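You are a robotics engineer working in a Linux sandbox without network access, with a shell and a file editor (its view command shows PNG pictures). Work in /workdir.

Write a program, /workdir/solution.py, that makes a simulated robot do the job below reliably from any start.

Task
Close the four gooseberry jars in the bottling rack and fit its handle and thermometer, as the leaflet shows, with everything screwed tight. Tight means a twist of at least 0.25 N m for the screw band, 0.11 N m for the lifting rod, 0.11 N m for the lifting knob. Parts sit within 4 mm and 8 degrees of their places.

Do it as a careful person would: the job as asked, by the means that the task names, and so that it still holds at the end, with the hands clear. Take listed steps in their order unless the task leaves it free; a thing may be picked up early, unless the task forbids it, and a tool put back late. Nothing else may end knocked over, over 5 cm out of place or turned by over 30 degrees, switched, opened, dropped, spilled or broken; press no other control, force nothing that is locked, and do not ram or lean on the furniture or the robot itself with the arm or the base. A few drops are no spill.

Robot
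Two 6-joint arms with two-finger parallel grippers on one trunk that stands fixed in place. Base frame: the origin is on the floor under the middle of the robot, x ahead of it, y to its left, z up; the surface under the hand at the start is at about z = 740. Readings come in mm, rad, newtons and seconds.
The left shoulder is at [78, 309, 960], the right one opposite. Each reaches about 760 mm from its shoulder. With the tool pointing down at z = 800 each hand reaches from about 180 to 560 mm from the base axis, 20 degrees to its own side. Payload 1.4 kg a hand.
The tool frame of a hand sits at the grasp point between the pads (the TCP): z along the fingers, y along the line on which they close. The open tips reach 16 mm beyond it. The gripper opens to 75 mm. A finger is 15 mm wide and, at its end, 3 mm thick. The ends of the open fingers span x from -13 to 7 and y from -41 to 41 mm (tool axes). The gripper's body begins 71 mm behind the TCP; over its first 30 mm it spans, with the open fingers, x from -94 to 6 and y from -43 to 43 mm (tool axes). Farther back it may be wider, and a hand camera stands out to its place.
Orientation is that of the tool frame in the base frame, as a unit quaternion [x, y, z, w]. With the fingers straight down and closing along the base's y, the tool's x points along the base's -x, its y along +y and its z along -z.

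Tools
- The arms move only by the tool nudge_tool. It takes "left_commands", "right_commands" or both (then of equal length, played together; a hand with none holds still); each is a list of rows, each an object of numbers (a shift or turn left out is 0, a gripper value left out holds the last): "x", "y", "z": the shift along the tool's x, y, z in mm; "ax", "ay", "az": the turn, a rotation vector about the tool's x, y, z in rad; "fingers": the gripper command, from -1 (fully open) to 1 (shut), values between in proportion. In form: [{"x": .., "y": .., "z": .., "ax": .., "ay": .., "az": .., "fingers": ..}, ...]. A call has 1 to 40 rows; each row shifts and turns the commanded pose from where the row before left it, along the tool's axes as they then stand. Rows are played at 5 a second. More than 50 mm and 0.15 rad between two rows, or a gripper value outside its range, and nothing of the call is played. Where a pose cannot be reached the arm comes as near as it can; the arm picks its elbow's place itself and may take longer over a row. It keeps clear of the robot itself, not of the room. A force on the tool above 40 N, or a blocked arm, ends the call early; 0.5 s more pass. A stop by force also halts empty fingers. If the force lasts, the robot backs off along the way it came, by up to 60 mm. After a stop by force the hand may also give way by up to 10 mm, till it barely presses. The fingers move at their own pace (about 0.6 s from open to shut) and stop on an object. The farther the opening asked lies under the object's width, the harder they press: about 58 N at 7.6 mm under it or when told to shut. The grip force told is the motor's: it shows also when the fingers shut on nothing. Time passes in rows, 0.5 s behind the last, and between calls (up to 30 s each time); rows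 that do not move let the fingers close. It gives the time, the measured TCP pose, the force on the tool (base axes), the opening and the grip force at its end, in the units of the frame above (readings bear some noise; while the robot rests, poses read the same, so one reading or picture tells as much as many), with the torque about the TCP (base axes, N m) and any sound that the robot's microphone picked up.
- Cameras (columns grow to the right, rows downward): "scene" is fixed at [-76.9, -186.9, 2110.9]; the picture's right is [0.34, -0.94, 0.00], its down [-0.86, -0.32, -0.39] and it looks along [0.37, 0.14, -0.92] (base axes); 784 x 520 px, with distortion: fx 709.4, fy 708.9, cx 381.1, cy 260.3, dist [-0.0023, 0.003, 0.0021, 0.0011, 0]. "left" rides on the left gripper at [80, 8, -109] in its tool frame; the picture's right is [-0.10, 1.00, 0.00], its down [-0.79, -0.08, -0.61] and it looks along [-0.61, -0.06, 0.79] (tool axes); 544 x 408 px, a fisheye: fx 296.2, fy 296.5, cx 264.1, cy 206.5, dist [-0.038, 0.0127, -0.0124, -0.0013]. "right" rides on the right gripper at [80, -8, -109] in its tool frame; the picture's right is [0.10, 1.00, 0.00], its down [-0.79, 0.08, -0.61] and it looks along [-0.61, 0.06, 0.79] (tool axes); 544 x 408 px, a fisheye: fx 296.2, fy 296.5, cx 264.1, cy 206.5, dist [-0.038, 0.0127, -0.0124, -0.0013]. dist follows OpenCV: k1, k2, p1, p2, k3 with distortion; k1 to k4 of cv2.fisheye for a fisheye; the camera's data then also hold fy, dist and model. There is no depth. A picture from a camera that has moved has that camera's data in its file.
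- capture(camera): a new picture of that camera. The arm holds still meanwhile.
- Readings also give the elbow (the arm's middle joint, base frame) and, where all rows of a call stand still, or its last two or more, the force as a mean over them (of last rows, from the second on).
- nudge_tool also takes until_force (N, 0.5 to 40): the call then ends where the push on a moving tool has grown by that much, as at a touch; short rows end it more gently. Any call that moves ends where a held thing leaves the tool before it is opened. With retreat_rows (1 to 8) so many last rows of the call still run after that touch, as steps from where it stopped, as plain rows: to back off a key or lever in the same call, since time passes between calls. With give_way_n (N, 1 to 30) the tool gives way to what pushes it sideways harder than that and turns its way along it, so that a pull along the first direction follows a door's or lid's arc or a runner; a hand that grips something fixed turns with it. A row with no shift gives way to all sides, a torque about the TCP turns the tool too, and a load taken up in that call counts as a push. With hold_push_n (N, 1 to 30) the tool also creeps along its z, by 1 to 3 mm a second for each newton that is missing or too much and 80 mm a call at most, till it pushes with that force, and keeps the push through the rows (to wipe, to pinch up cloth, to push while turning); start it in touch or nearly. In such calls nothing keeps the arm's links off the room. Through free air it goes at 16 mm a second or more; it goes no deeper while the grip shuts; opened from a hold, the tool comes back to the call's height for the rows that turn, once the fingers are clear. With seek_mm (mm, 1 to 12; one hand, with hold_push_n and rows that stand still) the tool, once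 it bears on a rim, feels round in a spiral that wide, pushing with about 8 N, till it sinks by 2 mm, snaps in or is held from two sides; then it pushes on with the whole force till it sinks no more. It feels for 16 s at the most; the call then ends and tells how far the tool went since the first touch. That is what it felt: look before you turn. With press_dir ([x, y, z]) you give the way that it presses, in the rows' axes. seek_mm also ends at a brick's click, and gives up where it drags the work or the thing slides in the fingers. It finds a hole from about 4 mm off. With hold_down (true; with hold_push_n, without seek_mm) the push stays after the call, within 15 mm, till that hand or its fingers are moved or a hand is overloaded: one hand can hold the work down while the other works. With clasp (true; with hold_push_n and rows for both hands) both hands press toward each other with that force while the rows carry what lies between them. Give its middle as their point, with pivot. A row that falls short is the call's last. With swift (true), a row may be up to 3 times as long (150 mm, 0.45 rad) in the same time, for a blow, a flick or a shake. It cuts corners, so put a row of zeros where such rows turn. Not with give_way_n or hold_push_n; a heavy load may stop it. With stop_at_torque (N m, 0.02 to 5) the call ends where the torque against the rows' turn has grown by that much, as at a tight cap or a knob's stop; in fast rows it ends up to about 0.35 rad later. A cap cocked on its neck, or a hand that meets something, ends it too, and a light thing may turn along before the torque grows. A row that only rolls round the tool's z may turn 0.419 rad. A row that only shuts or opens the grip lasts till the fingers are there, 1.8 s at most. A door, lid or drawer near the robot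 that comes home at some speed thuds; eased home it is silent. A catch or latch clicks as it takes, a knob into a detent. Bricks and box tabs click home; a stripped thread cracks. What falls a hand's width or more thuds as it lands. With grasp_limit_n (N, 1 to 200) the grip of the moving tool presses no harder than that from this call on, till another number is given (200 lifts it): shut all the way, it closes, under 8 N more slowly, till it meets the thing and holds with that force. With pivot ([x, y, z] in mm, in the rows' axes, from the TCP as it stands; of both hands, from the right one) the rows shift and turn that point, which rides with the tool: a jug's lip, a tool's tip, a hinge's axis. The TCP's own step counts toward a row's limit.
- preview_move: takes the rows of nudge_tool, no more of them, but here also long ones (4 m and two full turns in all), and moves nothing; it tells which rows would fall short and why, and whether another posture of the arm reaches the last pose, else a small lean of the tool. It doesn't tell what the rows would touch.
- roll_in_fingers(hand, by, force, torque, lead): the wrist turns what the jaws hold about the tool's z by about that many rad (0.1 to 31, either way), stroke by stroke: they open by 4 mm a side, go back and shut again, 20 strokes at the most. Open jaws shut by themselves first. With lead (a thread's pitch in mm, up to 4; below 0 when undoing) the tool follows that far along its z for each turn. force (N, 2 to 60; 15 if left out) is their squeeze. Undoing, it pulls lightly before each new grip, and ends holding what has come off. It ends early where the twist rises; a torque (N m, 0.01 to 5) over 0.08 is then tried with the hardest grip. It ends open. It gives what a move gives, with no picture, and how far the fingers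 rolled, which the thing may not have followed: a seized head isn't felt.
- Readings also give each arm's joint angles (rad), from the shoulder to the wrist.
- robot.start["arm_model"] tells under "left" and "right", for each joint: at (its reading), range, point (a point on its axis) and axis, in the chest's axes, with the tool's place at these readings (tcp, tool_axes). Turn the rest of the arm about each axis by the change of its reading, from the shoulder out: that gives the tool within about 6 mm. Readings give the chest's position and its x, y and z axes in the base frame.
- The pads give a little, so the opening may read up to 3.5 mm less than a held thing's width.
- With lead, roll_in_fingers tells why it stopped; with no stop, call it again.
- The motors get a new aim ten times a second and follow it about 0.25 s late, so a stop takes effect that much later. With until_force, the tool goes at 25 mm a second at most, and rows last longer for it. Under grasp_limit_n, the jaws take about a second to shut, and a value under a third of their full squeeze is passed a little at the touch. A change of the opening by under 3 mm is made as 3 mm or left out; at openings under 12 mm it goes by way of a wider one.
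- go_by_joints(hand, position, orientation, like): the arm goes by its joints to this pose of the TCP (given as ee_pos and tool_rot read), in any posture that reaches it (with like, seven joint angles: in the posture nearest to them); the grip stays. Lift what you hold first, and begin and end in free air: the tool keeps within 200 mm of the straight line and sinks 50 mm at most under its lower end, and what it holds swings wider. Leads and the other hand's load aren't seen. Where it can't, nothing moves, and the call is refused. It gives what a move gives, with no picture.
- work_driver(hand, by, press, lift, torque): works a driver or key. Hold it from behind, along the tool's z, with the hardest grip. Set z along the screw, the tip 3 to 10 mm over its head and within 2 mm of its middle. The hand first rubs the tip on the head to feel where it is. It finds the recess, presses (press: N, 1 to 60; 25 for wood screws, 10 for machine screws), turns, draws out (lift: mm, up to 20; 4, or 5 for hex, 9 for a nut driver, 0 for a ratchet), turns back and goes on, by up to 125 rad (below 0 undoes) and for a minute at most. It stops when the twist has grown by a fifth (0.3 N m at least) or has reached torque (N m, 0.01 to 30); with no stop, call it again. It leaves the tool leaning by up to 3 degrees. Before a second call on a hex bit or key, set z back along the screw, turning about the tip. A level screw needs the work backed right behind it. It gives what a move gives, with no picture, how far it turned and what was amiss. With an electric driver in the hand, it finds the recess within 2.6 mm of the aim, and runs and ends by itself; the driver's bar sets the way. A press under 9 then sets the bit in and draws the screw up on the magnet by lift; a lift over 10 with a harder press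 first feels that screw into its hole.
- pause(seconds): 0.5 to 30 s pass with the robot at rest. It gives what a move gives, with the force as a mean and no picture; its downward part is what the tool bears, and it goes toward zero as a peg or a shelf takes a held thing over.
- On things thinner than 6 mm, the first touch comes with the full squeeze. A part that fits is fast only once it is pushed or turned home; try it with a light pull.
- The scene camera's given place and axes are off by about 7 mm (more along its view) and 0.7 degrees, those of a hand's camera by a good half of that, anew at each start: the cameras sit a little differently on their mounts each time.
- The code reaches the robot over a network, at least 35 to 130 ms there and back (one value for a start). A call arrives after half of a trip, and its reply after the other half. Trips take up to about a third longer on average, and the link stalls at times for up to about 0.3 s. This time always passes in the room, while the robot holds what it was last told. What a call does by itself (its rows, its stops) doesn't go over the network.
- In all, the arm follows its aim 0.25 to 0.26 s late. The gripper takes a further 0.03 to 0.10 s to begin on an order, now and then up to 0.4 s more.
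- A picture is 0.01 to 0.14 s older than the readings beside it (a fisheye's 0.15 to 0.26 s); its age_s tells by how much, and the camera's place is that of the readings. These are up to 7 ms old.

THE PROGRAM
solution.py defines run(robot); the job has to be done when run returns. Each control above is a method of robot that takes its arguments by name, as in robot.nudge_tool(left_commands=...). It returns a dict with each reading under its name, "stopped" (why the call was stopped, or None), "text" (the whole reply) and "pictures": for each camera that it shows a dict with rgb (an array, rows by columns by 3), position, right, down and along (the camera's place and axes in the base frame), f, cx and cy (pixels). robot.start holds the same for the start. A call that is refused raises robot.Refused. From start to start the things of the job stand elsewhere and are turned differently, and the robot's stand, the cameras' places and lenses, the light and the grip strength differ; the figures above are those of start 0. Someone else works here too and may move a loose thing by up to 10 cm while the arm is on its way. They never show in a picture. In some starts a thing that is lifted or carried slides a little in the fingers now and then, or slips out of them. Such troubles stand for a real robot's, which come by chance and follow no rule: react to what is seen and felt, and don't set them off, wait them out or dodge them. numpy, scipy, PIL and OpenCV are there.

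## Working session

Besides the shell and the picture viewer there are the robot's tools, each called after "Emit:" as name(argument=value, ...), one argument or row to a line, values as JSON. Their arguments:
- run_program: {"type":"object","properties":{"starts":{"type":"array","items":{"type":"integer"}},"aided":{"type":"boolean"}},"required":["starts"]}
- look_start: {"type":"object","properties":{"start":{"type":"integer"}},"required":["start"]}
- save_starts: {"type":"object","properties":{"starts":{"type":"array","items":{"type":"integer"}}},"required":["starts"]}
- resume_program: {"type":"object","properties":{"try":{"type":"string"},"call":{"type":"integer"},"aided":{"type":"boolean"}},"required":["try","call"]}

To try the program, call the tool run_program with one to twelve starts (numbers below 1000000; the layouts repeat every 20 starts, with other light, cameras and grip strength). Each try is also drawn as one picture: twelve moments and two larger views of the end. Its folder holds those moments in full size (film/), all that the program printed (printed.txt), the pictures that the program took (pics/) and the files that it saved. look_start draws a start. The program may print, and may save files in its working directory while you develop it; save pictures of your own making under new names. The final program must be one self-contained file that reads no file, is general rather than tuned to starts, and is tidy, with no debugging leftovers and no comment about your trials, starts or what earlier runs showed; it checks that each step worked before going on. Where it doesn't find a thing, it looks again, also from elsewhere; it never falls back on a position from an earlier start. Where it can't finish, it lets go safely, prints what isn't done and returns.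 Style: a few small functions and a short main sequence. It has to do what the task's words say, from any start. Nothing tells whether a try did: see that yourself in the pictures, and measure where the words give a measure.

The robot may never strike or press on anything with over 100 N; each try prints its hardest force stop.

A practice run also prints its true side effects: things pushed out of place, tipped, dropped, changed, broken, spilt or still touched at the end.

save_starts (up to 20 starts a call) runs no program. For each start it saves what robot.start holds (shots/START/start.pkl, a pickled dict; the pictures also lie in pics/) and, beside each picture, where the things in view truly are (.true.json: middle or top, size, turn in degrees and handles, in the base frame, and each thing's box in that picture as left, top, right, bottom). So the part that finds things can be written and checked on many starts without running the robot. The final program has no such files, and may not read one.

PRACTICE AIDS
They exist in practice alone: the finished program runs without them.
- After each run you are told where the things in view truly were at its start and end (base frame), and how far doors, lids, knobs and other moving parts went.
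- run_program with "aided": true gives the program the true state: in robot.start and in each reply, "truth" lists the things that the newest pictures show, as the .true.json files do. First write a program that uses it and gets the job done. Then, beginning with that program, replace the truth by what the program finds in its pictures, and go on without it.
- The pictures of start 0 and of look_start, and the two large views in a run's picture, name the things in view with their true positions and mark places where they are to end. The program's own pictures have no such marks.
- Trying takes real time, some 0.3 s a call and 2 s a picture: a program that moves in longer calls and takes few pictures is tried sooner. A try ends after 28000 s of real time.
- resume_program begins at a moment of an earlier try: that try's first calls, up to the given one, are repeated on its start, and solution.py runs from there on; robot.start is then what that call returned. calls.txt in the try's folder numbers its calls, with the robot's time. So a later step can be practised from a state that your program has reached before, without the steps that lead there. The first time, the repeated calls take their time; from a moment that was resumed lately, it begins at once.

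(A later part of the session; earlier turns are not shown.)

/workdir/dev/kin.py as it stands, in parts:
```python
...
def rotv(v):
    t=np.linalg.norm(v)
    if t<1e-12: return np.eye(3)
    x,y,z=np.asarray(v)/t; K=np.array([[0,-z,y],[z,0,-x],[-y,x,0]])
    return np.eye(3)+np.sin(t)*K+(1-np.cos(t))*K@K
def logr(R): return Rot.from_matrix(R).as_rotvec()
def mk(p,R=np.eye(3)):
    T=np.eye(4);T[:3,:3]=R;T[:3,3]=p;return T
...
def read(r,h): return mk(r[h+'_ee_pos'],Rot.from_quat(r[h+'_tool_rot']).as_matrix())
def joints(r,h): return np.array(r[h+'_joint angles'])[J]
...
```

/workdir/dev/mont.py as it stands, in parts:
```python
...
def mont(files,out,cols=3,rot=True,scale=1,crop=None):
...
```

View /tmp/m1.png

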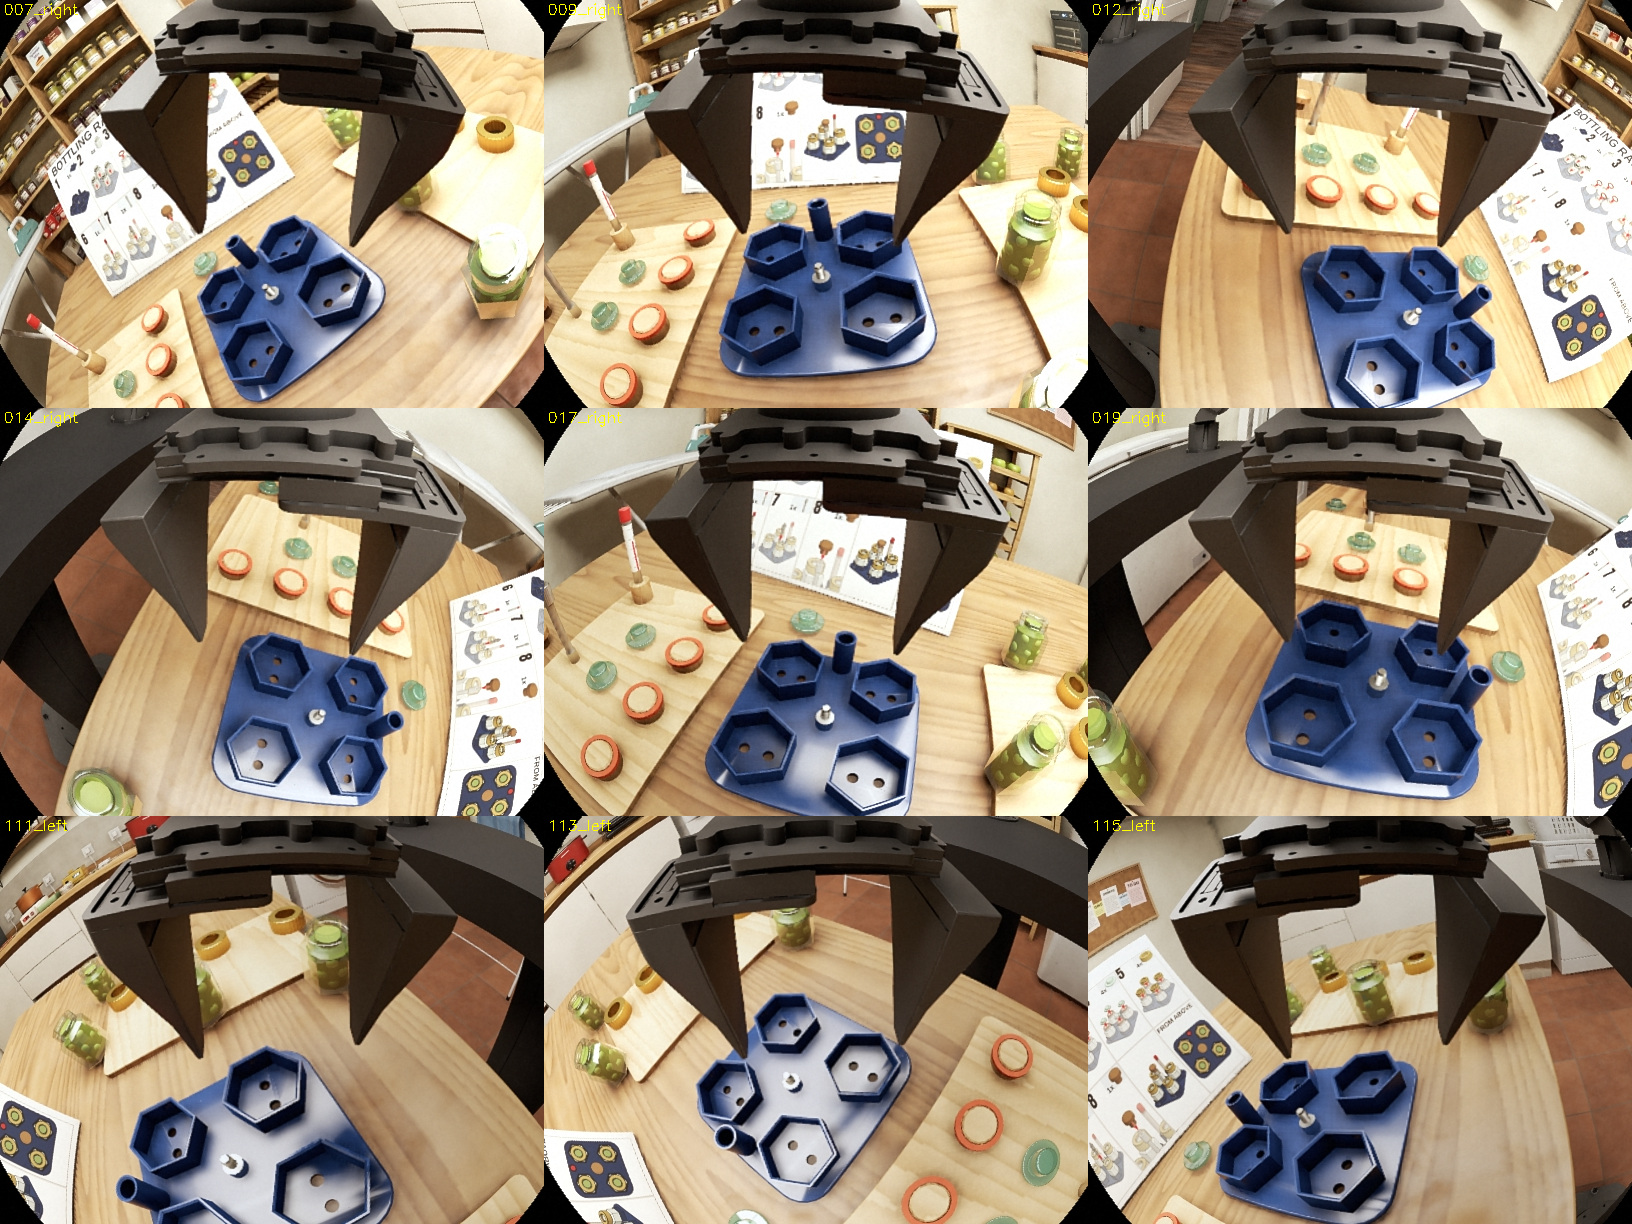

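```bash
cd /workdir; cat > dev/cam.py <<'E'
import numpy as np,cv2
from kin import *
def camT(p): 
    u,_,vt=np.linalg.svd(np.array([p['right'],p['down'],p['along']]).T)
    return mk(p['position'],u@vt)
def projc(p,X):
    X=np.asarray(X,float);d=p['dist']
    if p['model']=='fisheye':
        r=np.hypot(X[...,0],X[...,1])+1e-9;t=np.arctan2(r,X[...,2]);t2=t*t
        s=t*(1+t2*(d[0]+t2*(d[1]+t2*(d[2]+t2*d[3]))))/r
        s=np.where(t>1.25,1e3/r,s)
        return np.stack([p['f']*X[...,0]*s+p['cx'],p['fy']*X[...,1]*s+p['cy']],-1)
    x=X[...,0]/X[...,2];y=X[...,1]/X[...,2];r2=x*x+y*y;k=1+r2*(d[0]+r2*(d[1]+r2*d[4]))
    return np.stack([p['f']*(x*k+2*d[2]*x*y+d[3]*(r2+2*x*x))+p['cx'],p['fy']*(y*k+d[2]*(r2+2*y*y)+2*d[3]*x*y)+p['cy']],-1)
def proj(p,C,X): return projc(p,(np.asarray(X,float)-C[:3,3])@C[:3,:3])
def rayc(p,uv):
    uv=np.asarray(uv,float);x=(uv[...,0]-p['cx'])/p['f'];y=(uv[...,1]-p['cy'])/p['fy'];d=p['dist']
    if p['model']=='fisheye':
        r=np.hypot(x,y)+1e-12;t=r.copy()
        for i in range(12):
            t2=t*t;t=np.minimum(r/(1+t2*(d[0]+t2*(d[1]+t2*(d[2]+t2*d[3])))),1.3)
        return np.stack([x/r*np.sin(t),y/r*np.sin(t),np.cos(t)],-1)
    v=np.stack([x,y,np.ones_like(x)],-1)
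    for i in range(3):
        e=projc(p,v)-uv; v[...,0]-=e[...,0]/p['f']; v[...,1]-=e[...,1]/p['fy']
    return v/np.linalg.norm(v,axis=-1,keepdims=True)
def hit(p,C,uv,z):
    d=rayc(p,uv)@C[:3,:3].T
    return C[:3,3]+d*((z-C[2,3])/d[...,2])[...,None]
def ortho(p,C,z,x0,x1,y0,y1,s,img=None):
    # picture rows run to -x, columns to -y
    X,Y=np.meshgrid(np.arange(x1,x0,-s),np.arange(y1,y0,-s),indexing='ij')
    uv=proj(p,C,np.stack([X,Y,np.full_like(X,z,dtype=float)],-1)).astype(np.float32)
    return cv2.remap(p['rgb'] if img is None else img,uv[...,0],uv[...,1],cv2.INTER_CUBIC if img is None else cv2.INTER_NEAREST),uv
def load(run):
    import pickle
    return pickle.load(open(f'/workdir/runs/{run}/log.pkl','rb'))
E
cat > dev/sfm.py <<'E'
import sys;sys.path.insert(0,'/workdir/dev')
from cam import *
import pickle
from scipy.optimize import least_squares
from scipy.sparse import lil_matrix
def sfm(run):
    L=load(run)
    V=[r for r in L if 'cam' in r and r['cam']!='scene']
    P=[r['pictures'][r['cam']] for r in V]; C0=[camT(p) for p in P]
    masks={}
    for h in('left','right'):
        g=np.array([p['rgb'].max(2) for p,r in zip(P,V) if r['cam']==h])
        m=(np.percentile(g,30,axis=0)>75).astype(np.uint8); m[300:]=0
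        m[:160]=(g.max(0)>40)[:160]
        masks[h]=cv2.erode(m,np.ones((13,13),np.uint8))
    F=[];sift=cv2.SIFT_create(4000,contrastThreshold=0.01)
    for p,C,r in zip(P,C0,V):
        s=0.8;x0,x1,y0,y1=200,750,-480,420
        o,uv=ortho(p,C,745,x0,x1,y0,y1,s); m,_=ortho(p,C,745,x0,x1,y0,y1,s,masks[r['cam']])
        g=cv2.createCLAHE(4,(12,12)).apply(cv2.GaussianBlur(cv2.cvtColor(o,cv2.COLOR_RGB2GRAY),(0,0),1.0))
        k,d=sift.detectAndCompute(g,m); xy=np.array([a.pt for a in k])
        W=np.c_[x1-xy[:,1]*s,y1-xy[:,0]*s,np.full(len(xy),745)]
        F.append((W,proj(p,C,W),d))
    par={}
    def find(a):
        while par.setdefault(a,a)!=a: a=par[a]
        return a
    bf=cv2.BFMatcher()
    for i in range(len(F)):
        for j in range(i):
            mm=[m[0] for m in bf.knnMatch(F[i][2],F[j][2],2) if m[0].distance<.8*m[1].distance and np.linalg.norm(F[i][0][m[0].queryIdx]-F[j][0][m[0].trainIdx])<70]
            if len(mm)<12: continue
            a=np.array([F[i][0][m.queryIdx,:2] for m in mm]);b=np.array([F[j][0][m.trainIdx,:2] for m in mm])
            H,inl=cv2.findHomography(a,b,cv2.RANSAC,4.)
            if H is None or inl.sum()<12: continue
            for m,o in zip(mm,inl[:,0]):
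                if o: par[find((i,m.queryIdx))]=find((j,m.trainIdx))
    tr={}
    for a in list(par): tr.setdefault(find(a),[]).append(a)
    tr=[t for t in tr.values() if len(t)>=3 and len(set(a[0] for a in t))==len(t)]
    ci=np.array([a[0] for t in tr for a in t]);pi=np.array([k for k,t in enumerate(tr) for a in t]);uv=np.array([F[a[0]][1][a[1]] for t in tr for a in t])
    X=np.array([np.mean([F[a[0]][0][a[1]] for a in t],0) for t in tr])
    n=len(P);print(len(tr),'tracks',np.bincount(ci))
    C=[c.copy() for c in C0]
    def res(C,X):
        o=np.zeros_like(uv)
        for i in range(n): o[ci==i]=proj(P[i],C[i],X[pi[ci==i]])
        return o-uv
    def up(C,d): return [mk(c[:3,3]+e[:3],rotv(e[3:])@c[:3,:3]) for c,e in zip(C,d)]
    import scipy.sparse as sp, scipy.sparse.linalg as sl
    for it in range(30):
        r0=res(C,X);N=len(r0);sc=max(.7,8*.75**it)
        w=1/np.sqrt(1+(r0**2).sum(1)/sc**2)/.6
        rows=[];cols=[];vals=[]
        for k in range(9):
            e=1e-3 if k<3 or k>5 else 1e-5
            if k<6: d=np.zeros((n,6));d[:,k]=e;D=(res(up(C,d),X)-r0)/e;c=ci*6+k
            else: d=np.zeros(3);d[k-6]=e;D=(res(C,X+d)-r0)/e;c=6*n+pi*3+k-6
            for a in range(2): rows+=[np.arange(N)*2+a];cols+=[c];vals+=[D[:,a]*w]
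        Jm=sp.csr_matrix((np.concatenate(vals),(np.concatenate(rows),np.concatenate(cols))))
        pw=np.r_[np.tile([1/8.]*3+[1/.1]*3,n),np.tile([1e-4,1e-4,1/30.],len(X))]
        pr=np.r_[np.concatenate([np.r_[c[:3,3]-c0[:3,3],logr(c[:3,:3]@c0[:3,:3].T)] for c,c0 in zip(C,C0)]),((X-[0,0,742])*[0,0,1]).ravel()]
        d=-sl.spsolve((Jm.T@Jm+sp.diags(pw**2)).tocsc(),Jm.T@(r0*w[:,None]).ravel()+pw**2*pr)
        C=up(C,d[:6*n].reshape(n,6));X=X+d[6*n:].reshape(-1,3)
    r0=np.linalg.norm(res(C,X),axis=1);print('res',np.percentile(r0,[50,80,95]))
    pickle.dump(dict(C=C,X=X,ci=ci,pi=pi,uv=uv,r=r0),open(f'/workdir/runs/{run}/sfm.pkl','wb'))
    np.set_printoptions(precision=1,suppress=True,linewidth=200)
    print('z pct',np.percentile(X[:,2],[5,20,35,50,65,80,95]))
    for c,c0,r in zip(C,C0,V):
        h=r['cam'];T=read(r['state'],h);Tt=c@np.linalg.inv(c0)@T
        print(h[0],'dTCP',Tt[:3,3]-T[:3,3],'rot base',np.degrees(logr(c[:3,:3]@c0[:3,:3].T)),'rot tool',np.degrees(logr(T[:3,:3].T@Tt[:3,:3])),np.degrees(joints(r['state'],h)).round())
if __name__=='__main__': sfm(sys.argv[1])
E
time python3 dev/sfm.py 005_start18
```

```text
2182 tracks [350 309 223 291 401 201 220 395 355 304 356 374 431 493 206 476 284 225
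 224 442 397 411 402 478 371 219 407 434 402 313 272 400]
res [0.35266674 0.89486256 2.19556944]
z pct [732.9 735.9 738.2 740.  744.9 747.6 760.2]
r dTCP [-5.9 -3.6 -0.6] rot base [0.  0.3 1.5] rot tool [-0.   1.  -1.2] [ 29.   6. 124.  19.  87.  67.]
r dTCP [-3.6 -4.4 -1.1] rot base [0.2 0.6 1.2] rot tool [-0.5  0.9 -0.9] [ 34.  23. 104.  30.  94.  39.]
r dTCP [-3.4 -2.6 -1.9] rot base [-0.2  1.1  1.3] rot tool [-1.3  0.1 -1.1] [ 50.  22. 102.  34. 104. -25.]
r dTCP [-3.7  1.3 -1.2] rot base [-0.1  1.2  1.3] rot tool [-1.3 -0.3 -1.2] [ 46.  25.  91.  51. 100. -50.]
r dTCP [-4.3 -0.9 -1.8] rot base [0.2 0.8 1.4] rot tool [-0.8  0.7 -1.2] [ 38.  39.  71.  56. 100.  25.]
r dTCP [-2.9  0.7 -1.3] rot base [-0.1  1.   1.3] rot tool [-1.3 -0.2 -1. ] [ 32.  34.  88.  43.  81. -61.]
r dTCP [-2.  -1.7 -1. ] rot base [-0.1  0.9  1.2] rot tool [-1.3 -0.1 -0.8] [ 34.  26.  95.  37.  80. -54.]
r dTCP [-3.8 -2.  -0.3] rot base [0.2 0.5 1.1] rot tool [ 0.3  0.6 -1. ] [23. 39. 78. 57. 84. 74.]
r dTCP [-2.7 -4.1 -1. ] rot base [0.2 0.5 1.2] rot tool [-0.5  0.8 -0.9] [ 27.  22. 100.  36.  87.  36.]
r dTCP [-2.5 -3.2 -2.4] rot base [0.  0.9 1.1] rot tool [-0.9  0.7 -0.8] [38. 43. 73. 46. 88.  1.]
r dTCP [-5.  -0.9 -1.8] rot base [0.2 0.6 1.2] rot tool [ 0.4  0.6 -1.1] [25. 48. 59. 64. 92. 88.]
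r dTCP [-1.5 -3.3 -0.8] rot base [0.3 0.6 0.8] rot tool [ 0.   0.7 -0.7] [27. 42. 63. 72. 84. 52.]
r dTCP [-5.5 -3.7 -0.9] rot base [-0.1  0.5  1.1] rot tool [ 0.5  0.6 -0.9] [ 29.  24. 106.  29.  91.  89.]
r dTCP [-3.5 -2.7 -0.5] rot base [0.2 0.7 1. ] rot tool [ 0.1  0.8 -0.9] [33. 35. 76. 61. 98. 70.]
r dTCP [-1.5  0.4 -0.1] rot base [0.2 0.8 1.3] rot tool [-1.3  0.1 -0.9] [ 22.  25.  95.  38.  76. -41.]
r dTCP [-3.1 -2.  -1.5] rot base [0.2 0.6 0.8] rot tool [ 0.2  0.5 -0.9] [34. 51. 51. 78. 99. 82.]
l dTCP [-0.1  3.2 -8. ] rot base [ 0.3  2.1 -0.5] rot tool [ 2.2 -0.4  0.1] [ 51.  38.  82.  42.  92. -56.]
l dTCP [-3.7  0.9 -8.5] rot base [ 0.1  2.4 -0.7] rot tool [ 1.8 -1.8  0.5] [ 41.  34.  81.  52.  93. -92.]
l dTCP [-0.4  2.6 -7.3] rot base [ 0.7  1.8 -0.7] rot tool [1.7 1.1 0.4] [ 52.  21. 108.  21. 100. -21.]
l dTCP [-1.5  3.2 -6.5] rot base [-0.4  1.8 -0.5] rot tool [1.2 1.5 0.2] [36. 59. 38. 72. 85.  9.]
l dTCP [-3.3  3.9 -6.3] rot base [-0.4  1.7 -0.6] rot tool [-0.3  1.8  0.2] [30. 49. 67. 55. 83. 53.]
l dTCP [-1.2  3.1 -7.2] rot base [-0.   1.8 -0.5] rot tool [ 1.9  0.2 -0.1] [ 39.  29.  87.  41.  84. -41.]
l dTCP [-2.3  2.3 -7.2] rot base [ 0.2  1.9 -1. ] rot tool [2.  0.6 0.6] [ 39.  22.  99.  34.  94. -31.]
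l dTCP [-0.2  3.7 -6.9] rot base [-0.1  1.9 -0.4] rot tool [1.8 0.8 0.1] [ 43.  40.  64.  61.  91. -19.]
l dTCP [-1.2  3.9 -7.7] rot base [ 0.1  1.6 -0.9] rot tool [0.4 1.7 0.4] [37. 44. 69. 43. 89. 27.]
l dTCP [-1.9  2.3 -7.3] rot base [ 0.3  1.7 -0.7] rot tool [ 1.8 -0.3  0. ] [ 42.  18. 113.  19.  85. -62.]
l dTCP [-3.   3.9 -7. ] rot base [ 0.1  1.7 -0.8] rot tool [-0.5  1.7  0.5] [33. 40. 80. 39. 93. 54.]
l dTCP [-1.   3.5 -7.7] rot base [ 0.2  2.2 -0.6] rot tool [1.9 1.2 0.4] [ 45.  37.  83.  41. 101. -16.]
l dTCP [-1.6  2.5 -7.9] rot base [ 0.   2.  -0.8] rot tool [2.  0.5 0.3] [ 43.  49.  57.  56.  89. -30.]
l dTCP [-4.1  1.6 -5.3] rot base [ 0.3  1.3 -0.7] rot tool [-1.3  0.8  0.2] [ 30.   5. 126.  18.  81.  87.]
l dTCP [-1.   4.5 -7.2] rot base [ 0.6  1.7 -0.6] rot tool [-0.3  1.8  0.4] [ 41.  27.  98.  25. 100.  40.]
l dTCP [-0.5  3.4 -6.9] rot base [ 0.1  1.6 -0.6] rot tool [ 1.7  0.4 -0. ] [ 41.  30.  92.  32.  85. -34.]
real	0m56.881s
user	1m20.045s
sys	0m1.774s
```

```bash
cd /workdir; python3 dev/sfm.py 005_start0 | head -3; cat > dev/errfit.py <<'E'
import sys;sys.path.insert(0,'/workdir/dev')
from cam import *
import pickle
from scipy.optimize import least_squares
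np.set_printoptions(precision=2,suppress=True,linewidth=200)
def grav(k,q):
    T,_,P,A=k.fk(q,True)
    com=[((P[1]+P[2])/2,1.5,1),((P[2]+P[3])/2,1.0,2),(P[3],0.4,2),(P[4],.45,3),(P[5],.4,4),((T@[-40,0,-110,1])[:3],.8,5)]
    return np.array([sum(np.cross((c-P[j])/1e3,[0,0,-9.81*m])@A[j] for c,m,l in com if l>=j) for j in range(6)])
def data(run):
    L=load(run);S=pickle.load(open(f'/workdir/runs/{run}/sfm.pkl','rb'))
    K={h:Kin(L[0],h) for h in('left','right')};D=[];prev={h:joints(L[0],h) for h in K};dq={}
    for r in L[1:]:
        if 'cmd' in r: h=r['hand'];dq[h]=joints(r,h)-prev[h];prev[h]=joints(r,h)
        elif r['cam']!='scene':
            h=r['cam'];C0=camT(r['pictures'][h]);T=read(r['state'],h)
            D.append(dict(h=h,C0=C0,T=T,q=joints(r['state'],h),dq=dq[h],C=S['C'][len(D)]))
    for h in K:
        Ms=[np.linalg.inv(d['T'])@d['C0'] for d in D if d['h']==h]
        M=mk(np.mean([m[:3,3] for m in Ms],0),Rot.from_matrix([m[:3,:3] for m in Ms]).mean().as_matrix())
        for d in D:
            if d['h']==h: d['M']=M; d['q']=K[h].ik(d['C0']@np.linalg.inv(M),d['q'])[0]; d['g']=grav(K[h],d['q'])
    return K,D,S
def fit(run,useg,useb):
    K,D,S=data(run)
    def res(x,show=False):
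        o=[]
        for d in D:
            y=x[7:31] if d['h']=='left' else x[31:55]
            q=d['q']+np.radians(y[:6]+useg*y[12:18]*d['g']+useb*y[18:24]*np.sign(d['dq']))
            C=K[d['h']].fk(q)@d['M']@mk(y[6:9],rotv(np.radians(y[9:12])))
            c=np.array([450,0,740]);G=rotv(np.radians(x[3:6]))
            p=c+x[:3]+G@(d['C'][:3,3]-c)*(1+x[6]/100)
            o.append(np.r_[(C[:3,3]-p)/.4,np.degrees(logr(C[:3,:3]@(G@d['C'][:3,:3]).T))/.1])
        if show: return np.array(o)*([.4]*3+[.1]*3)
        return np.r_[np.ravel(o),x[:7]/[20,20,20,3,3,3,5],x[7:]/np.tile([2]*6+[2.5]*3+[.3]*3+[.5]*6+[.5]*6,2)]
    x=least_squares(res,np.zeros(55),loss='soft_l1',f_scale=2).x
    print(run,'g',useg,'b',useb,'gauge',x[:7],'rms',np.sqrt((res(x,True)**2).mean(0)))
    for y in(x[7:31],x[31:]): print('   off',y[:6],'mount',y[6:12],'flex',y[12:18] if useg else'','lash',y[18:] if useb else '')
    return D
if __name__=='__main__':
  for run in sys.argv[1:]:
    for a in((0,0),(1,0),(1,1)): D=fit(run,*a)
  print(np.array([d['g'] for d in D[:4]]),D[0]['M'],D[-1]['M'])
E
python3 dev/errfit.py 005_start18 005_start0
```

```text
2304 tracks [394 312 256 311 379 214 185 451 409 331 384 286 346 466 429 507 397 353
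 237 304 290 364 401 393 584 453 244 430 434 477 347 306]
res [0.33573532 0.80617631 2.10660458]
005_start18 g 0 b 0 gauge [ 0.64  3.18 -2.62  0.36 -0.07 -0.43  0.13] rms [0.59 0.64 0.36 0.06 0.06 0.14]
   off [-0.84  0.97  0.27  0.57 -1.29 -1.53] mount [ 0.12 -0.32  0.39 -0.26 -0.08 -0.02] flex  lash 
   off [ 0.15  0.37  1.05 -0.99 -0.78 -0.4 ] mount [-1.97  2.6  -1.86 -0.11  0.16  0.19] flex  lash 
005_start18 g 1 b 0 gauge [-0.64  3.42 -1.52  0.37  0.08 -0.42  0.16] rms [0.53 0.62 0.31 0.05 0.06 0.15]
   off [-0.81  0.27  1.15  0.81 -1.36 -1.47] mount [ 0.18 -0.48  0.61 -0.26 -0.07 -0.02] flex [-0.    0.04 -0.14  0.21  0.63  0.21] lash 
   off [ 0.22 -0.05 -0.44 -0.69 -0.87 -0.32] mount [-2.06  2.82 -2.   -0.11  0.15  0.18] flex [0.   0.03 0.21 0.04 0.58 0.03] lash 
005_start18 g 1 b 1 gauge [-0.35  2.81 -1.11  0.36  0.24 -0.53 -0.24] rms [0.19 0.24 0.21 0.05 0.04 0.06]
   off [-0.88  0.94 -0.32  1.04 -1.52 -1.59] mount [ 0.02  0.77  0.41 -0.3  -0.07 -0.02] flex [ 0.    0.03  0.01  0.09  0.53 -0.01] lash [-0.15 -0.01  0.02  0.01 -0.04 -0.04]
   off [ 0.11  0.11 -0.5  -0.44 -0.95 -0.32] mount [-1.96  2.75 -1.68 -0.13  0.14  0.18] flex [-0.    0.03  0.17  0.04  0.71  0.05] lash [-0.13 -0.03 -0.02 -0.02 -0.03 -0.01]
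005_start0 g 0 b 0 gauge [24.12 -3.3   9.24  1.4  -4.07 -0.86  3.03] rms [1.72 1.78 4.31 0.8  0.89 0.14]
   off [ 1.27 -0.18  0.26 -4.86  1.17  1.34] mount [ 0.22  0.05 -3.58  0.29  0.05 -0.01] flex  lash 
   off [-1.89 -0.3   0.68 -2.98 -0.39  2.42] mount [ 1.52  0.5  -6.12 -0.07  0.01  0.01] flex  lash 
005_start0 g 1 b 0 gauge [22.68 -2.95 12.68  1.41 -4.01 -0.79  2.98] rms [1.65 1.67 4.37 0.79 0.88 0.14]
   off [ 1.33 -1.47 -1.54 -4.49  1.22  1.48] mount [ 0.11 -0.   -2.84  0.26  0.04 -0.02] flex [0.   0.06 0.24 0.43 0.28 0.08] lash 
   off [-1.78 -1.23 -0.26 -2.42 -0.42  2.47] mount [ 1.52  0.65 -5.95 -0.08 -0.    0.  ] flex [-0.    0.05  0.1   0.26  0.18 -0.11] lash 
005_start0 g 1 b 1 gauge [22.91 -4.35 11.69  1.45 -3.9  -0.96  2.49] rms [1.66 1.55 4.3  0.78 0.86 0.06]
   off [ 1.33 -0.74 -4.03 -4.39  1.09  1.33] mount [-0.08  0.81 -2.95  0.22  0.04 -0.01] flex [ 0.    0.05  0.54  0.2   0.38 -0.06] lash [-0.14 -0.08 -0.04 -0.04 -0.03 -0.02]
   off [-1.98 -1.21 -0.1  -2.4  -0.53  2.45] mount [ 1.64 -0.11 -4.63 -0.12 -0.01 -0.  ] flex [-0.    0.06  0.09  0.19  0.04 -0.08] lash [-0.14 -0.05 -0.05 -0.04 -0.06  0.  ]
[[ 0.    5.78  6.73  1.07  0.05 -0.02]
 [ 0.    8.76  6.46  0.84 -0.02 -0.01]
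 [ 0.    8.7   6.56  0.78 -0.15  0.01]
 [ 0.    9.    6.65  0.56 -0.12  0.01]] [[   0.1    -0.79   -0.61   80.33]
 [   1.      0.08    0.06   -7.19]
 [  -0.     -0.61    0.79 -109.91]
 [   0.      0.      0.      1.  ]] [[  -0.1    -0.79   -0.61   80.22]
 [   1.     -0.08   -0.06    8.49]
 [   0.     -0.61    0.79 -108.9 ]
 [   0.      0.      0.      1.  ]]
```

```bash
cd /workdir; cat > /tmp/b.py <<'E'
import sys;sys.path.insert(0,'/workdir/dev')
from errfit import *
K,D,S=data('005_start0')
print(np.percentile(S['X'][:,2],[5,20,35,50,65,80,95]))
for i,d in enumerate(D):
    c,c0,T=d['C'],d['C0'],d['T'];Tt=c@np.linalg.inv(c0)@T
    print(d['h'][0],(Tt[:3,3]-T[:3,3]).round(1),np.degrees(logr(c[:3,:3]@c0[:3,:3].T)).round(1),np.median(S['r'][S['ci']==i]).round(2),np.degrees(d['q']).round())
E
python3 /tmp/b.py
```

```text
[719.74 728.63 737.34 741.81 745.62 753.65 773.57]
r [4.6 5.9 4.2] [ 1.   2.4 -2.7] 0.34 [ 25.  -6. 136.  18.  86.  66.]
r [ 1.9  5.2 -0.1] [ 1.2  2.3 -3.2] 0.44 [ 31.  13. 117.  26.  94.  38.]
r [-1.2  3.7 -2.2] [ 1.7  2.9 -3. ] 0.38 [ 49.  13. 115.  31. 105. -23.]
r [ 0.1  4.9 -4.1] [ 1.3  2.5 -3.1] 0.31 [ 45.  14. 105.  48. 100. -49.]
r [ 0.7  7.4 -6.5] [ 1.   1.9 -3.1] 0.45 [ 35.  27.  89.  49. 100.  26.]
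r [-3.7  2.  -4.8] [ 0.4  2.6 -3.1] 0.27 [ 29.  24. 103.  38.  81. -62.]
r [-0.8  0.7 -4.7] [ 0.7  2.9 -3.1] 0.25 [ 31.  16. 109.  32.  79. -54.]
r [ 4.2  4.3 -4.7] [-0.2  1.9 -3.3] 0.29 [18. 27. 95. 51. 84. 73.]
r [ 3.1  5.1 -1.3] [ 0.7  2.2 -3.3] 0.35 [ 23.  12. 113.  33.  87.  34.]
r [ 5.6  4.  -8.3] [-0.5  2.1 -3.6] 0.35 [24. 41. 66. 73. 79. 35.]
r [  5.2   5.1 -10.5] [ 0.4  1.9 -3.6] 0.35 [37. 50. 49. 82. 97. 60.]
r [-2.7  3.6 -5.8] [ 0.8  2.6 -3.2] 0.39 [35. 32. 92. 38. 89.  1.]
r [ 2.9  3.2 -8.1] [ 0.1  1.8 -3.2] 0.32 [22. 36. 81. 55. 91. 87.]
r [ 7.   5.1 -6.5] [-0.3  2.  -3.7] 0.36 [23. 29. 83. 65. 83. 51.]
r [4.  2.  0.1] [ 0.8  2.3 -3.3] 0.26 [ 25.  14. 120.  25.  90.  88.]
r [ 5.9  5.1 -4.9] [ 0.6  1.7 -3.5] 0.33 [30. 24. 93. 55. 98. 69.]
l [ -4.1 -10.5  -1.3] [-4.9  0.8  1.5] 0.4 [ 50.  44.  63.  50. 102.  35.]
l [ -8.3 -11.8   0.7] [-4.8  0.8  1.7] 0.3 [ 56.  42.  75.  45.  92. -57.]
l [ -5.3 -12.1  -5.3] [-4.3 -0.1  1.3] 0.41 [ 47.  35.  78.  53.  93. -92.]
l [ -5.8 -12.9   5.3] [-5.3  1.3  1.7] 0.38 [ 57.  24. 104.  21.  99. -21.]
l [ 11.4 -26.8  26.2] [-8.1 -4.9  1.3] 0.39 [42. 68. 27. 79. 85.  9.]
l [ -7.1 -11.2  -8.8] [-3.1  0.1  1.1] 0.35 [36. 52. 62. 57. 83. 53.]
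l [ -2.3 -10.7  -3.1] [-3.9  0.4  1.7] 0.26 [ 45.  31.  84.  43.  84. -41.]
l [ -1.8 -11.7  -2.2] [-4.4  0.5  1.7] 0.28 [ 45.  23.  97.  34.  94. -30.]
l [ -2.3 -10.3  -6. ] [-4.2  0.3  1.6] 0.32 [ 49.  43.  58.  63.  91. -20.]
l [ -6.5 -11.9  -4.1] [-4.1  0.6  1.2] 0.34 [43. 46. 65. 45. 88. 26.]
l [ -3.9 -11.1   2.7] [-4.5  0.8  1.8] 0.28 [ 47.  20. 110.  19.  84. -62.]
l [ -5.8 -12.2  -4.1] [-4.1  0.2  1.2] 0.37 [39. 42. 77. 41. 93. 54.]
l [ -6.  -13.2  -2.5] [-4.7  0.5  1.6] 0.31 [ 51.  39.  81.  41. 101. -16.]
l [ -8.5 -11.4  -5.6] [-4.2  0.4  1.4] 0.32 [ 48.  52.  51.  59.  89. -30.]
l [ 3.  -7.5  5.4] [-4.2  0.6  1.4] 0.39 [ 37.   7. 123.  18.  82.  88.]
l [ -3.  -11.4   2. ] [-4.9  0.8  1.5] 0.45 [ 47.  28.  96.  26. 100.  40.]
```

```bash
cd /workdir; sed -i "s/    K,D,S=data(run)\n    def res/XX/" dev/errfit.py; python3 - <<'E'
s=open('/workdir/dev/errfit.py').read()
s=s.replace("""    K,D,S=data(run)
    def res""","""    K,D,S=data(run)
    if run=='005_start0': del D[20]
    def res""").replace("np.tile([2]*6","np.tile([4]*6").replace("for a in((0,0),(1,0),(1,1))","for a in((0,1),(1,1))").replace("  print(np.array([d['g']","  0 and print(np.array([d['g']")
open('/workdir/dev/errfit.py','w').write(s)
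E
python3 dev/errfit.py 005_start0 005_start18
```

```text
005_start0 g 0 b 1 gauge [25.45 -6.58  8.79  1.44 -3.92 -1.22  2.51] rms [0.81 0.6  0.38 0.13 0.09 0.07]
   off [ 1.27  0.64 -0.96 -4.28  0.95  1.07] mount [-0.23 -0.17 -2.49  0.24  0.02  0.01] flex  lash [-0.16 -0.01 -0.05 -0.05 -0.06 -0.  ]
   off [-2.37 -0.24  0.63 -2.85 -0.54  2.36] mount [ 1.64 -0.26 -4.74 -0.13  0.02 -0.02] flex  lash [-0.14 -0.03 -0.05 -0.04 -0.06  0.  ]
005_start0 g 1 b 1 gauge [23.63 -5.85 12.57  1.44 -3.89 -1.12  2.63] rms [0.79 0.49 0.34 0.08 0.12 0.06]
   off [ 1.4  -0.77 -0.14 -3.76  1.03  1.28] mount [-0.02  0.15 -2.8   0.23  0.03  0.01] flex [ 0.    0.07 -0.12  0.09  0.41 -0.05] lash [-0.15 -0.03 -0.04 -0.05 -0.05 -0.01]
   off [-2.19 -1.4   0.03 -2.28 -0.55  2.43] mount [ 1.62  0.16 -5.12 -0.13  0.01 -0.03] flex [-0.    0.07  0.06  0.25  0.06 -0.08] lash [-0.14 -0.06 -0.06 -0.04 -0.06  0.  ]
005_start18 g 0 b 1 gauge [ 0.75  2.94 -1.72  0.38  0.11 -0.53 -0.24] rms [0.22 0.26 0.24 0.07 0.04 0.06]
   off [-0.93  1.37 -0.25  0.89 -1.45 -1.69] mount [-0.11  0.84  0.33 -0.3  -0.07 -0.04] flex  lash [-0.15  0.    0.02  0.02 -0.06 -0.03]
   off [ 0.07  0.61  0.64 -0.66 -0.89 -0.37] mount [-1.86  2.71 -1.73 -0.14  0.16  0.19] flex  lash [-0.13 -0.01 -0.02 -0.   -0.05 -0.  ]
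005_start18 g 1 b 1 gauge [-0.34  2.8  -1.19  0.36  0.24 -0.53 -0.25] rms [0.19 0.24 0.21 0.05 0.04 0.06]
   off [-0.88  0.97 -0.38  1.04 -1.52 -1.62] mount [-0.03  0.78  0.41 -0.3  -0.06 -0.03] flex [ 0.    0.02  0.02  0.08  0.54 -0.01] lash [-0.15 -0.01  0.02  0.01 -0.04 -0.04]
   off [ 0.11  0.13 -0.59 -0.45 -0.95 -0.33] mount [-1.95  2.73 -1.66 -0.13  0.14  0.18] flex [0.   0.03 0.18 0.03 0.71 0.05] lash [-0.13 -0.03 -0.02 -0.02 -0.03 -0.01]
```

```bash
cd /workdir; cat > /tmp/b.py <<'E'
import sys;sys.path.insert(0,'/workdir/dev')
from errfit import *
run='005_start18'
L=load(run);S=pickle.load(open(f'runs/{run}/sfm.pkl','rb'))
P=[r['pictures'][r['cam']] for r in L if 'cam' in r and r['cam']!='scene']
x=np.array([0.2,2.9,-1.4,0.37,0.17,-0.53,-0.24]);c=np.array([450,0,740]);G=rotv(np.radians(x[3:6]))
C=[mk(c+x[:3]+G@(d[:3,3]-c)*(1+x[6]/100),G@d[:3,:3]) for d in S['C']]
X=c+x[:3]+(S['X']-c)@G.T
print(np.histogram(X[:,2],np.arange(730,760,1.))[0])
m=(X[:,2]>735)&(X[:,2]<744); A=np.c_[X[m,:2]-c[:2],np.ones(m.sum())]; print(np.linalg.lstsq(A,X[m,2],rcond=None)[0]*[57.3,57.3,1])
pickle.dump(C,open(f'runs/{run}/C.pkl','wb'))
W=mk([467,-28,0],rotv([0,0,np.radians(2)]))
ims=[]
for z in (744,764,789):
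    o=np.median([ortho(p,np.linalg.inv(W)@c,z,-100,100,-100,100,.4)[0] for p,c in zip(P,C)],0).astype(np.uint8)
    ims.append(cv2.convertScaleAbs(o,alpha=1.6))
cv2.imwrite('/tmp/m1.png',np.hstack(ims)[...,::-1])
E
python3 /tmp/b.py
```

```text
[ 47  98 133 146 107 127 179 158 129  60  54  38  62 105 122  86  76  61  38  38  18  15  22  22  15  20  21  20  11]
[  0.34   0.05 738.75]
```

View /tmp/m1.png

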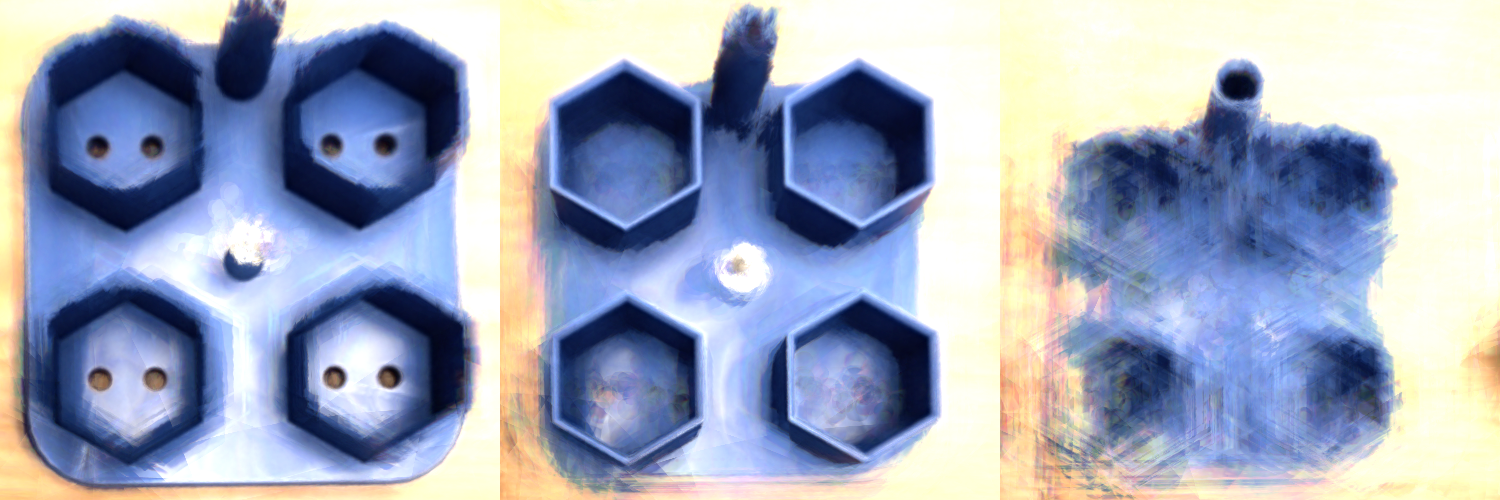

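```bash
cd /workdir; cat > dev/rackfit.py <<'E'
import sys;sys.path.insert(0,'/workdir/dev')
from cam import *
import pickle
from scipy.optimize import least_squares
np.set_printoptions(precision=2,suppress=True,linewidth=200)
LUM=np.array([1,1,1.])/3; WARM=np.array([1,0,-1.])
def search(img,uv,n,w,reach):
    s=np.arange(-reach-1,reach+1.01,.5);t=n[:,::-1]*[1,-1];prof=0
    for a in(-1,0,1):
        g=(uv[:,None]+s[None,:,None]*n[:,None]+a*t[:,None]).astype(np.float32)
        prof=prof+cv2.remap(img,g[...,0],g[...,1],cv2.INTER_LINEAR)/3
    d=((prof[:,2:]-prof[:,:-2])*w[:,None]).sum(2);s=s[1:-1]
    k=1+np.argmax((d*np.exp(-.5*(s/reach)**2))[:,1:-1],1);i=np.arange(len(k))
    a,b,c=d[i,k-1],d[i,k],d[i,k+1]
    return s[k]+.5*np.clip(.5*(a-c)/np.minimum(a-2*b+c,-1e-6),-1,1),np.where((b>=a)&(b>=c),b,0)
def rack_pts(th):
    ax,ay,ri,ro,h,t,hx,hy,ty,tr,tri,th_=th
    X=[];N=[];kind=[]
    for sx in(-1,1):
      for sy in(-1,1):
        for k in range(6):
            a=np.radians(30+60*k);n=np.array([np.cos(a),np.sin(a),0]);tt=np.array([-n[1],n[0],0])
            for u in np.linspace(-11,11,6):
                c=np.array([sx*ax,sy*ay,h])+u*tt
                X+=[c+ri*n,c+ro*n];N+=[-n,n];kind+=[0,1]
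    for u in np.linspace(-62,62,24):
        for s in(-1,1):
            X+=[[s*hx,u,t],[u,s*hy,t]];N+=[[s,0,0],[0,s,0]];kind+=[2,2]
    for a in np.arange(16)*np.pi/8:
        n=np.array([np.cos(a),np.sin(a),0]);X+=[[ty,0,th_]+tr*n,[ty,0,th_]+tri*n];N+=[n,-n];kind+=[3,4]
    return np.array(X,float),np.array(N,float),np.array(kind)
def visible(X,N,kind,c):
    v=c-X;v/=np.linalg.norm(v,axis=1)[:,None];f=(v*N).sum(1)
    ok=np.where(kind==2,np.abs(f)>.0,f>.2)
    for z in np.arange(6,51,2.):
        Q=X+v*((z-X[:,2])/v[:,2])[:,None];q=np.abs(Q[:,:2])-47
        ins=np.hypot(Q[:,0]-75,Q[:,1])<12
        if z<26: ins|=np.maximum(np.abs(q[:,1]),np.abs(q[:,0])*.866+np.abs(q[:,1])*.5)<32
        ok&=~(ins&(z>X[:,2]+1.5))
    return ok,f
if __name__=='__main__':
    run='005_start18';L=load(run);C=pickle.load(open(f'/workdir/runs/{run}/C.pkl','rb'))
    V=[r for r in L if 'cam' in r and r['cam']!='scene'];P=[r['pictures'][r['cam']] for r in V]
    masks={}
    for h in('left','right'):
        g=np.array([p['rgb'].max(2) for p,r in zip(P,V) if r['cam']==h])
        m=(np.percentile(g,80,axis=0)>130).astype(np.uint8);m[:150]=(g.max(0)>40)[:150]; masks[h]=cv2.erode(m,np.ones((9,9),np.uint8),borderValue=0)
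    I=[cv2.GaussianBlur(p['rgb'].astype(np.float32),(0,0),.6) for p in P]
    th0=np.array([47,47,27,30,25,4,90,88,75,10,7,50.]);x=np.r_[th0,467-1,-28+2,739,0,0,2.5,np.zeros(6*len(P))]
    def cams(x):
        W=np.linalg.inv(mk(x[12:15],rotv(np.radians(x[15:18]))))
        return [W@mk(c[:3,3]+e[:3],rotv(np.radians(e[3:]))@c[:3,:3]) for c,e in zip(C,x[18:].reshape(-1,6))]
    for reach in(6,4,3,2,2):
        X,N,kind=rack_pts(x[:12]);M=[]
        for p,c,im,r in zip(P,cams(x),I,V):
            ok,f=visible(X,N,kind,c[:3,3]);uv=proj(p,c,X);t=proj(p,c,X+np.cross([0,0,1],N)*.5)-uv;t/=np.linalg.norm(t,axis=1)[:,None]+1e-9
            n=t[:,::-1]*[1,-1];n*=np.sign(((proj(p,c,X+N*.5)-uv)*n).sum(1))[:,None]
            ij=np.clip(uv.round().astype(int),0,[543,407]);ok&=masks[r['cam']][ij[:,1],ij[:,0]]>0
            w=np.where(((kind==2)&(f<0))[:,None],WARM,-LUM);ok&=(kind!=2)|(f<0)|(f>.3)
            d,st=search(im,uv,n,w,reach);ok&=st>3
            M.append((ok,uv+d[:,None]*n,n))
        def res(x,sep=False):
            X=rack_pts(x[:12])[0]
            o=[((proj(p,c,X[ok])-uv[ok])*n[ok]).sum(1)/.4 for p,c,(ok,uv,n) in zip(P,cams(x),M)]
            if sep: return o
            return np.r_[np.concatenate(o),(x[18:].reshape(-1,6)/([.4]*3+[.08]*3)).ravel(),(x[11]-50)/.01]
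        for it in range(4):
            r0=res(x);Jm=np.array([(res(x+np.eye(len(x))[k]*1e-3)-r0)/1e-3 for k in range(len(x))]).T if it==0 else Jm
            w=1/np.sqrt(1+(r0/1.5)**2);w[-193:]=1
            x=x-np.linalg.lstsq(Jm*w[:,None],r0*w,rcond=None)[0]
        print(reach,x[:12],x[12:18],np.percentile(np.abs(res(x))*.4,[50,80,95]),len(r0))
    pickle.dump(cams(x),open(f'/workdir/runs/{run}/Crack.pkl','wb'))
E
time python3 dev/rackfit.py
```

```text
6 [46.79 46.81 27.51 30.46 28.82  7.2  89.48 86.85 76.3   2.72  7.14 50.  ] [463.01 -25.3  736.89   0.33   0.57   2.67] [0.46 1.1  2.08] 4409
4 [46.7  46.79 27.45 30.57 29.66  7.67 89.26 86.82 76.39 -2.09  8.04 50.  ] [462.54 -25.25 736.36   0.31   0.83   2.65] [0.38 1.01 1.75] 4559
3 [46.72 46.81 27.55 30.58 30.22  8.07 89.13 86.87 76.32 -4.69  8.95 50.  ] [462.38 -25.27 735.78   0.29   0.99   2.62] [0.3  0.91 1.63] 4281
2 [46.76 46.82 27.79 30.54 30.32  8.2  89.1  86.91 76.18 -5.69  9.5  50.  ] [462.27 -25.34 735.54   0.23   1.09   2.6 ] [0.21 0.58 1.34] 3650
2 [46.87 46.86 28.14 30.47 30.64  8.51 89.11 87.   76.2  -6.49 10.17 50.  ] [462.25 -25.4  735.01   0.17   1.16   2.57] [0.18 0.46 1.37] 3691
real	0m4.381s
user	0m5.178s
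sys	0m0.146s
```

```bash
cd /workdir; python3 - <<'E'
s=open('/workdir/dev/rackfit.py').read()
s=s.replace("(x[11]-50)/.01]","(x[14]-738.7)/.01]").replace("75,10,7,50.]),","75,9.5,6.5,50.]),").replace("467-1,-28+2,739,0,0,2.5","463,-25.3,738.7,0.2,0.3,2.6").replace("for reach in(6,4,3,2,2)","for reach in(3,2,2,2)").replace("[47,47,27,30,25,4,90,88,75,10,7,50.]","[47,47,27,30,26.5,5,90,88,75,9.5,6.5,50.]")
s+='''
    from mont import mont
    ims=[]
    X,N,kind=rack_pts(x[:12])
    for i in (1,4,5,17):
        p,c=P[i],cams(x)[i];ok=visible(X,N,kind,c[:3,3])[0];uv=proj(p,c,X[ok]);m=proj(p,c,[0,0,20])
        o=np.clip(m-[125,95],0,[544-250,408-190]).astype(int);im=cv2.resize(cv2.convertScaleAbs(p['rgb'][o[1]:o[1]+190,o[0]:o[0]+250,::-1],alpha=1.3),None,fx=3,fy=3,interpolation=cv2.INTER_CUBIC)
        for u,k in zip(uv,kind[ok]): cv2.circle(im,tuple(((u-o)*3+1).round().astype(int)),1,[(0,255,255),(0,0,255),(0,255,0),(0,0,255),(0,255,255)][k],-1)
        ims.append(im)
    mont(ims,'/tmp/m1.png',2)
'''
open('/workdir/dev/rackfit.py','w').write(s)
E
python3 dev/rackfit.py
```

```text
3 [46.89 46.87 26.8  30.09 26.42  5.15 89.32 86.98 75.55 11.56  8.11 48.52] [462.42 -25.36 738.7    0.14   0.86   2.6 ] [0.21 0.55 2.2 ] 3767
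2 [46.96 46.89 26.77 29.96 26.13  4.88 89.23 87.02 75.96 10.98  9.85 46.88] [462.35 -25.32 738.7    0.18   1.09   2.59] [0.15 0.3  0.54] 3987
2 [47.   46.92 26.79 29.96 26.    4.74 89.22 87.06 75.73 10.    9.85 45.87] [462.39 -25.34 738.7    0.17   1.14   2.58] [0.13 0.29 0.49] 4013
2 [47.   46.91 26.77 29.97 26.04  4.77 89.21 87.05 75.72 10.28  9.85 46.04] [462.38 -25.33 738.7    0.17   1.13   2.58] [0.13 0.3  0.49] 3946
```

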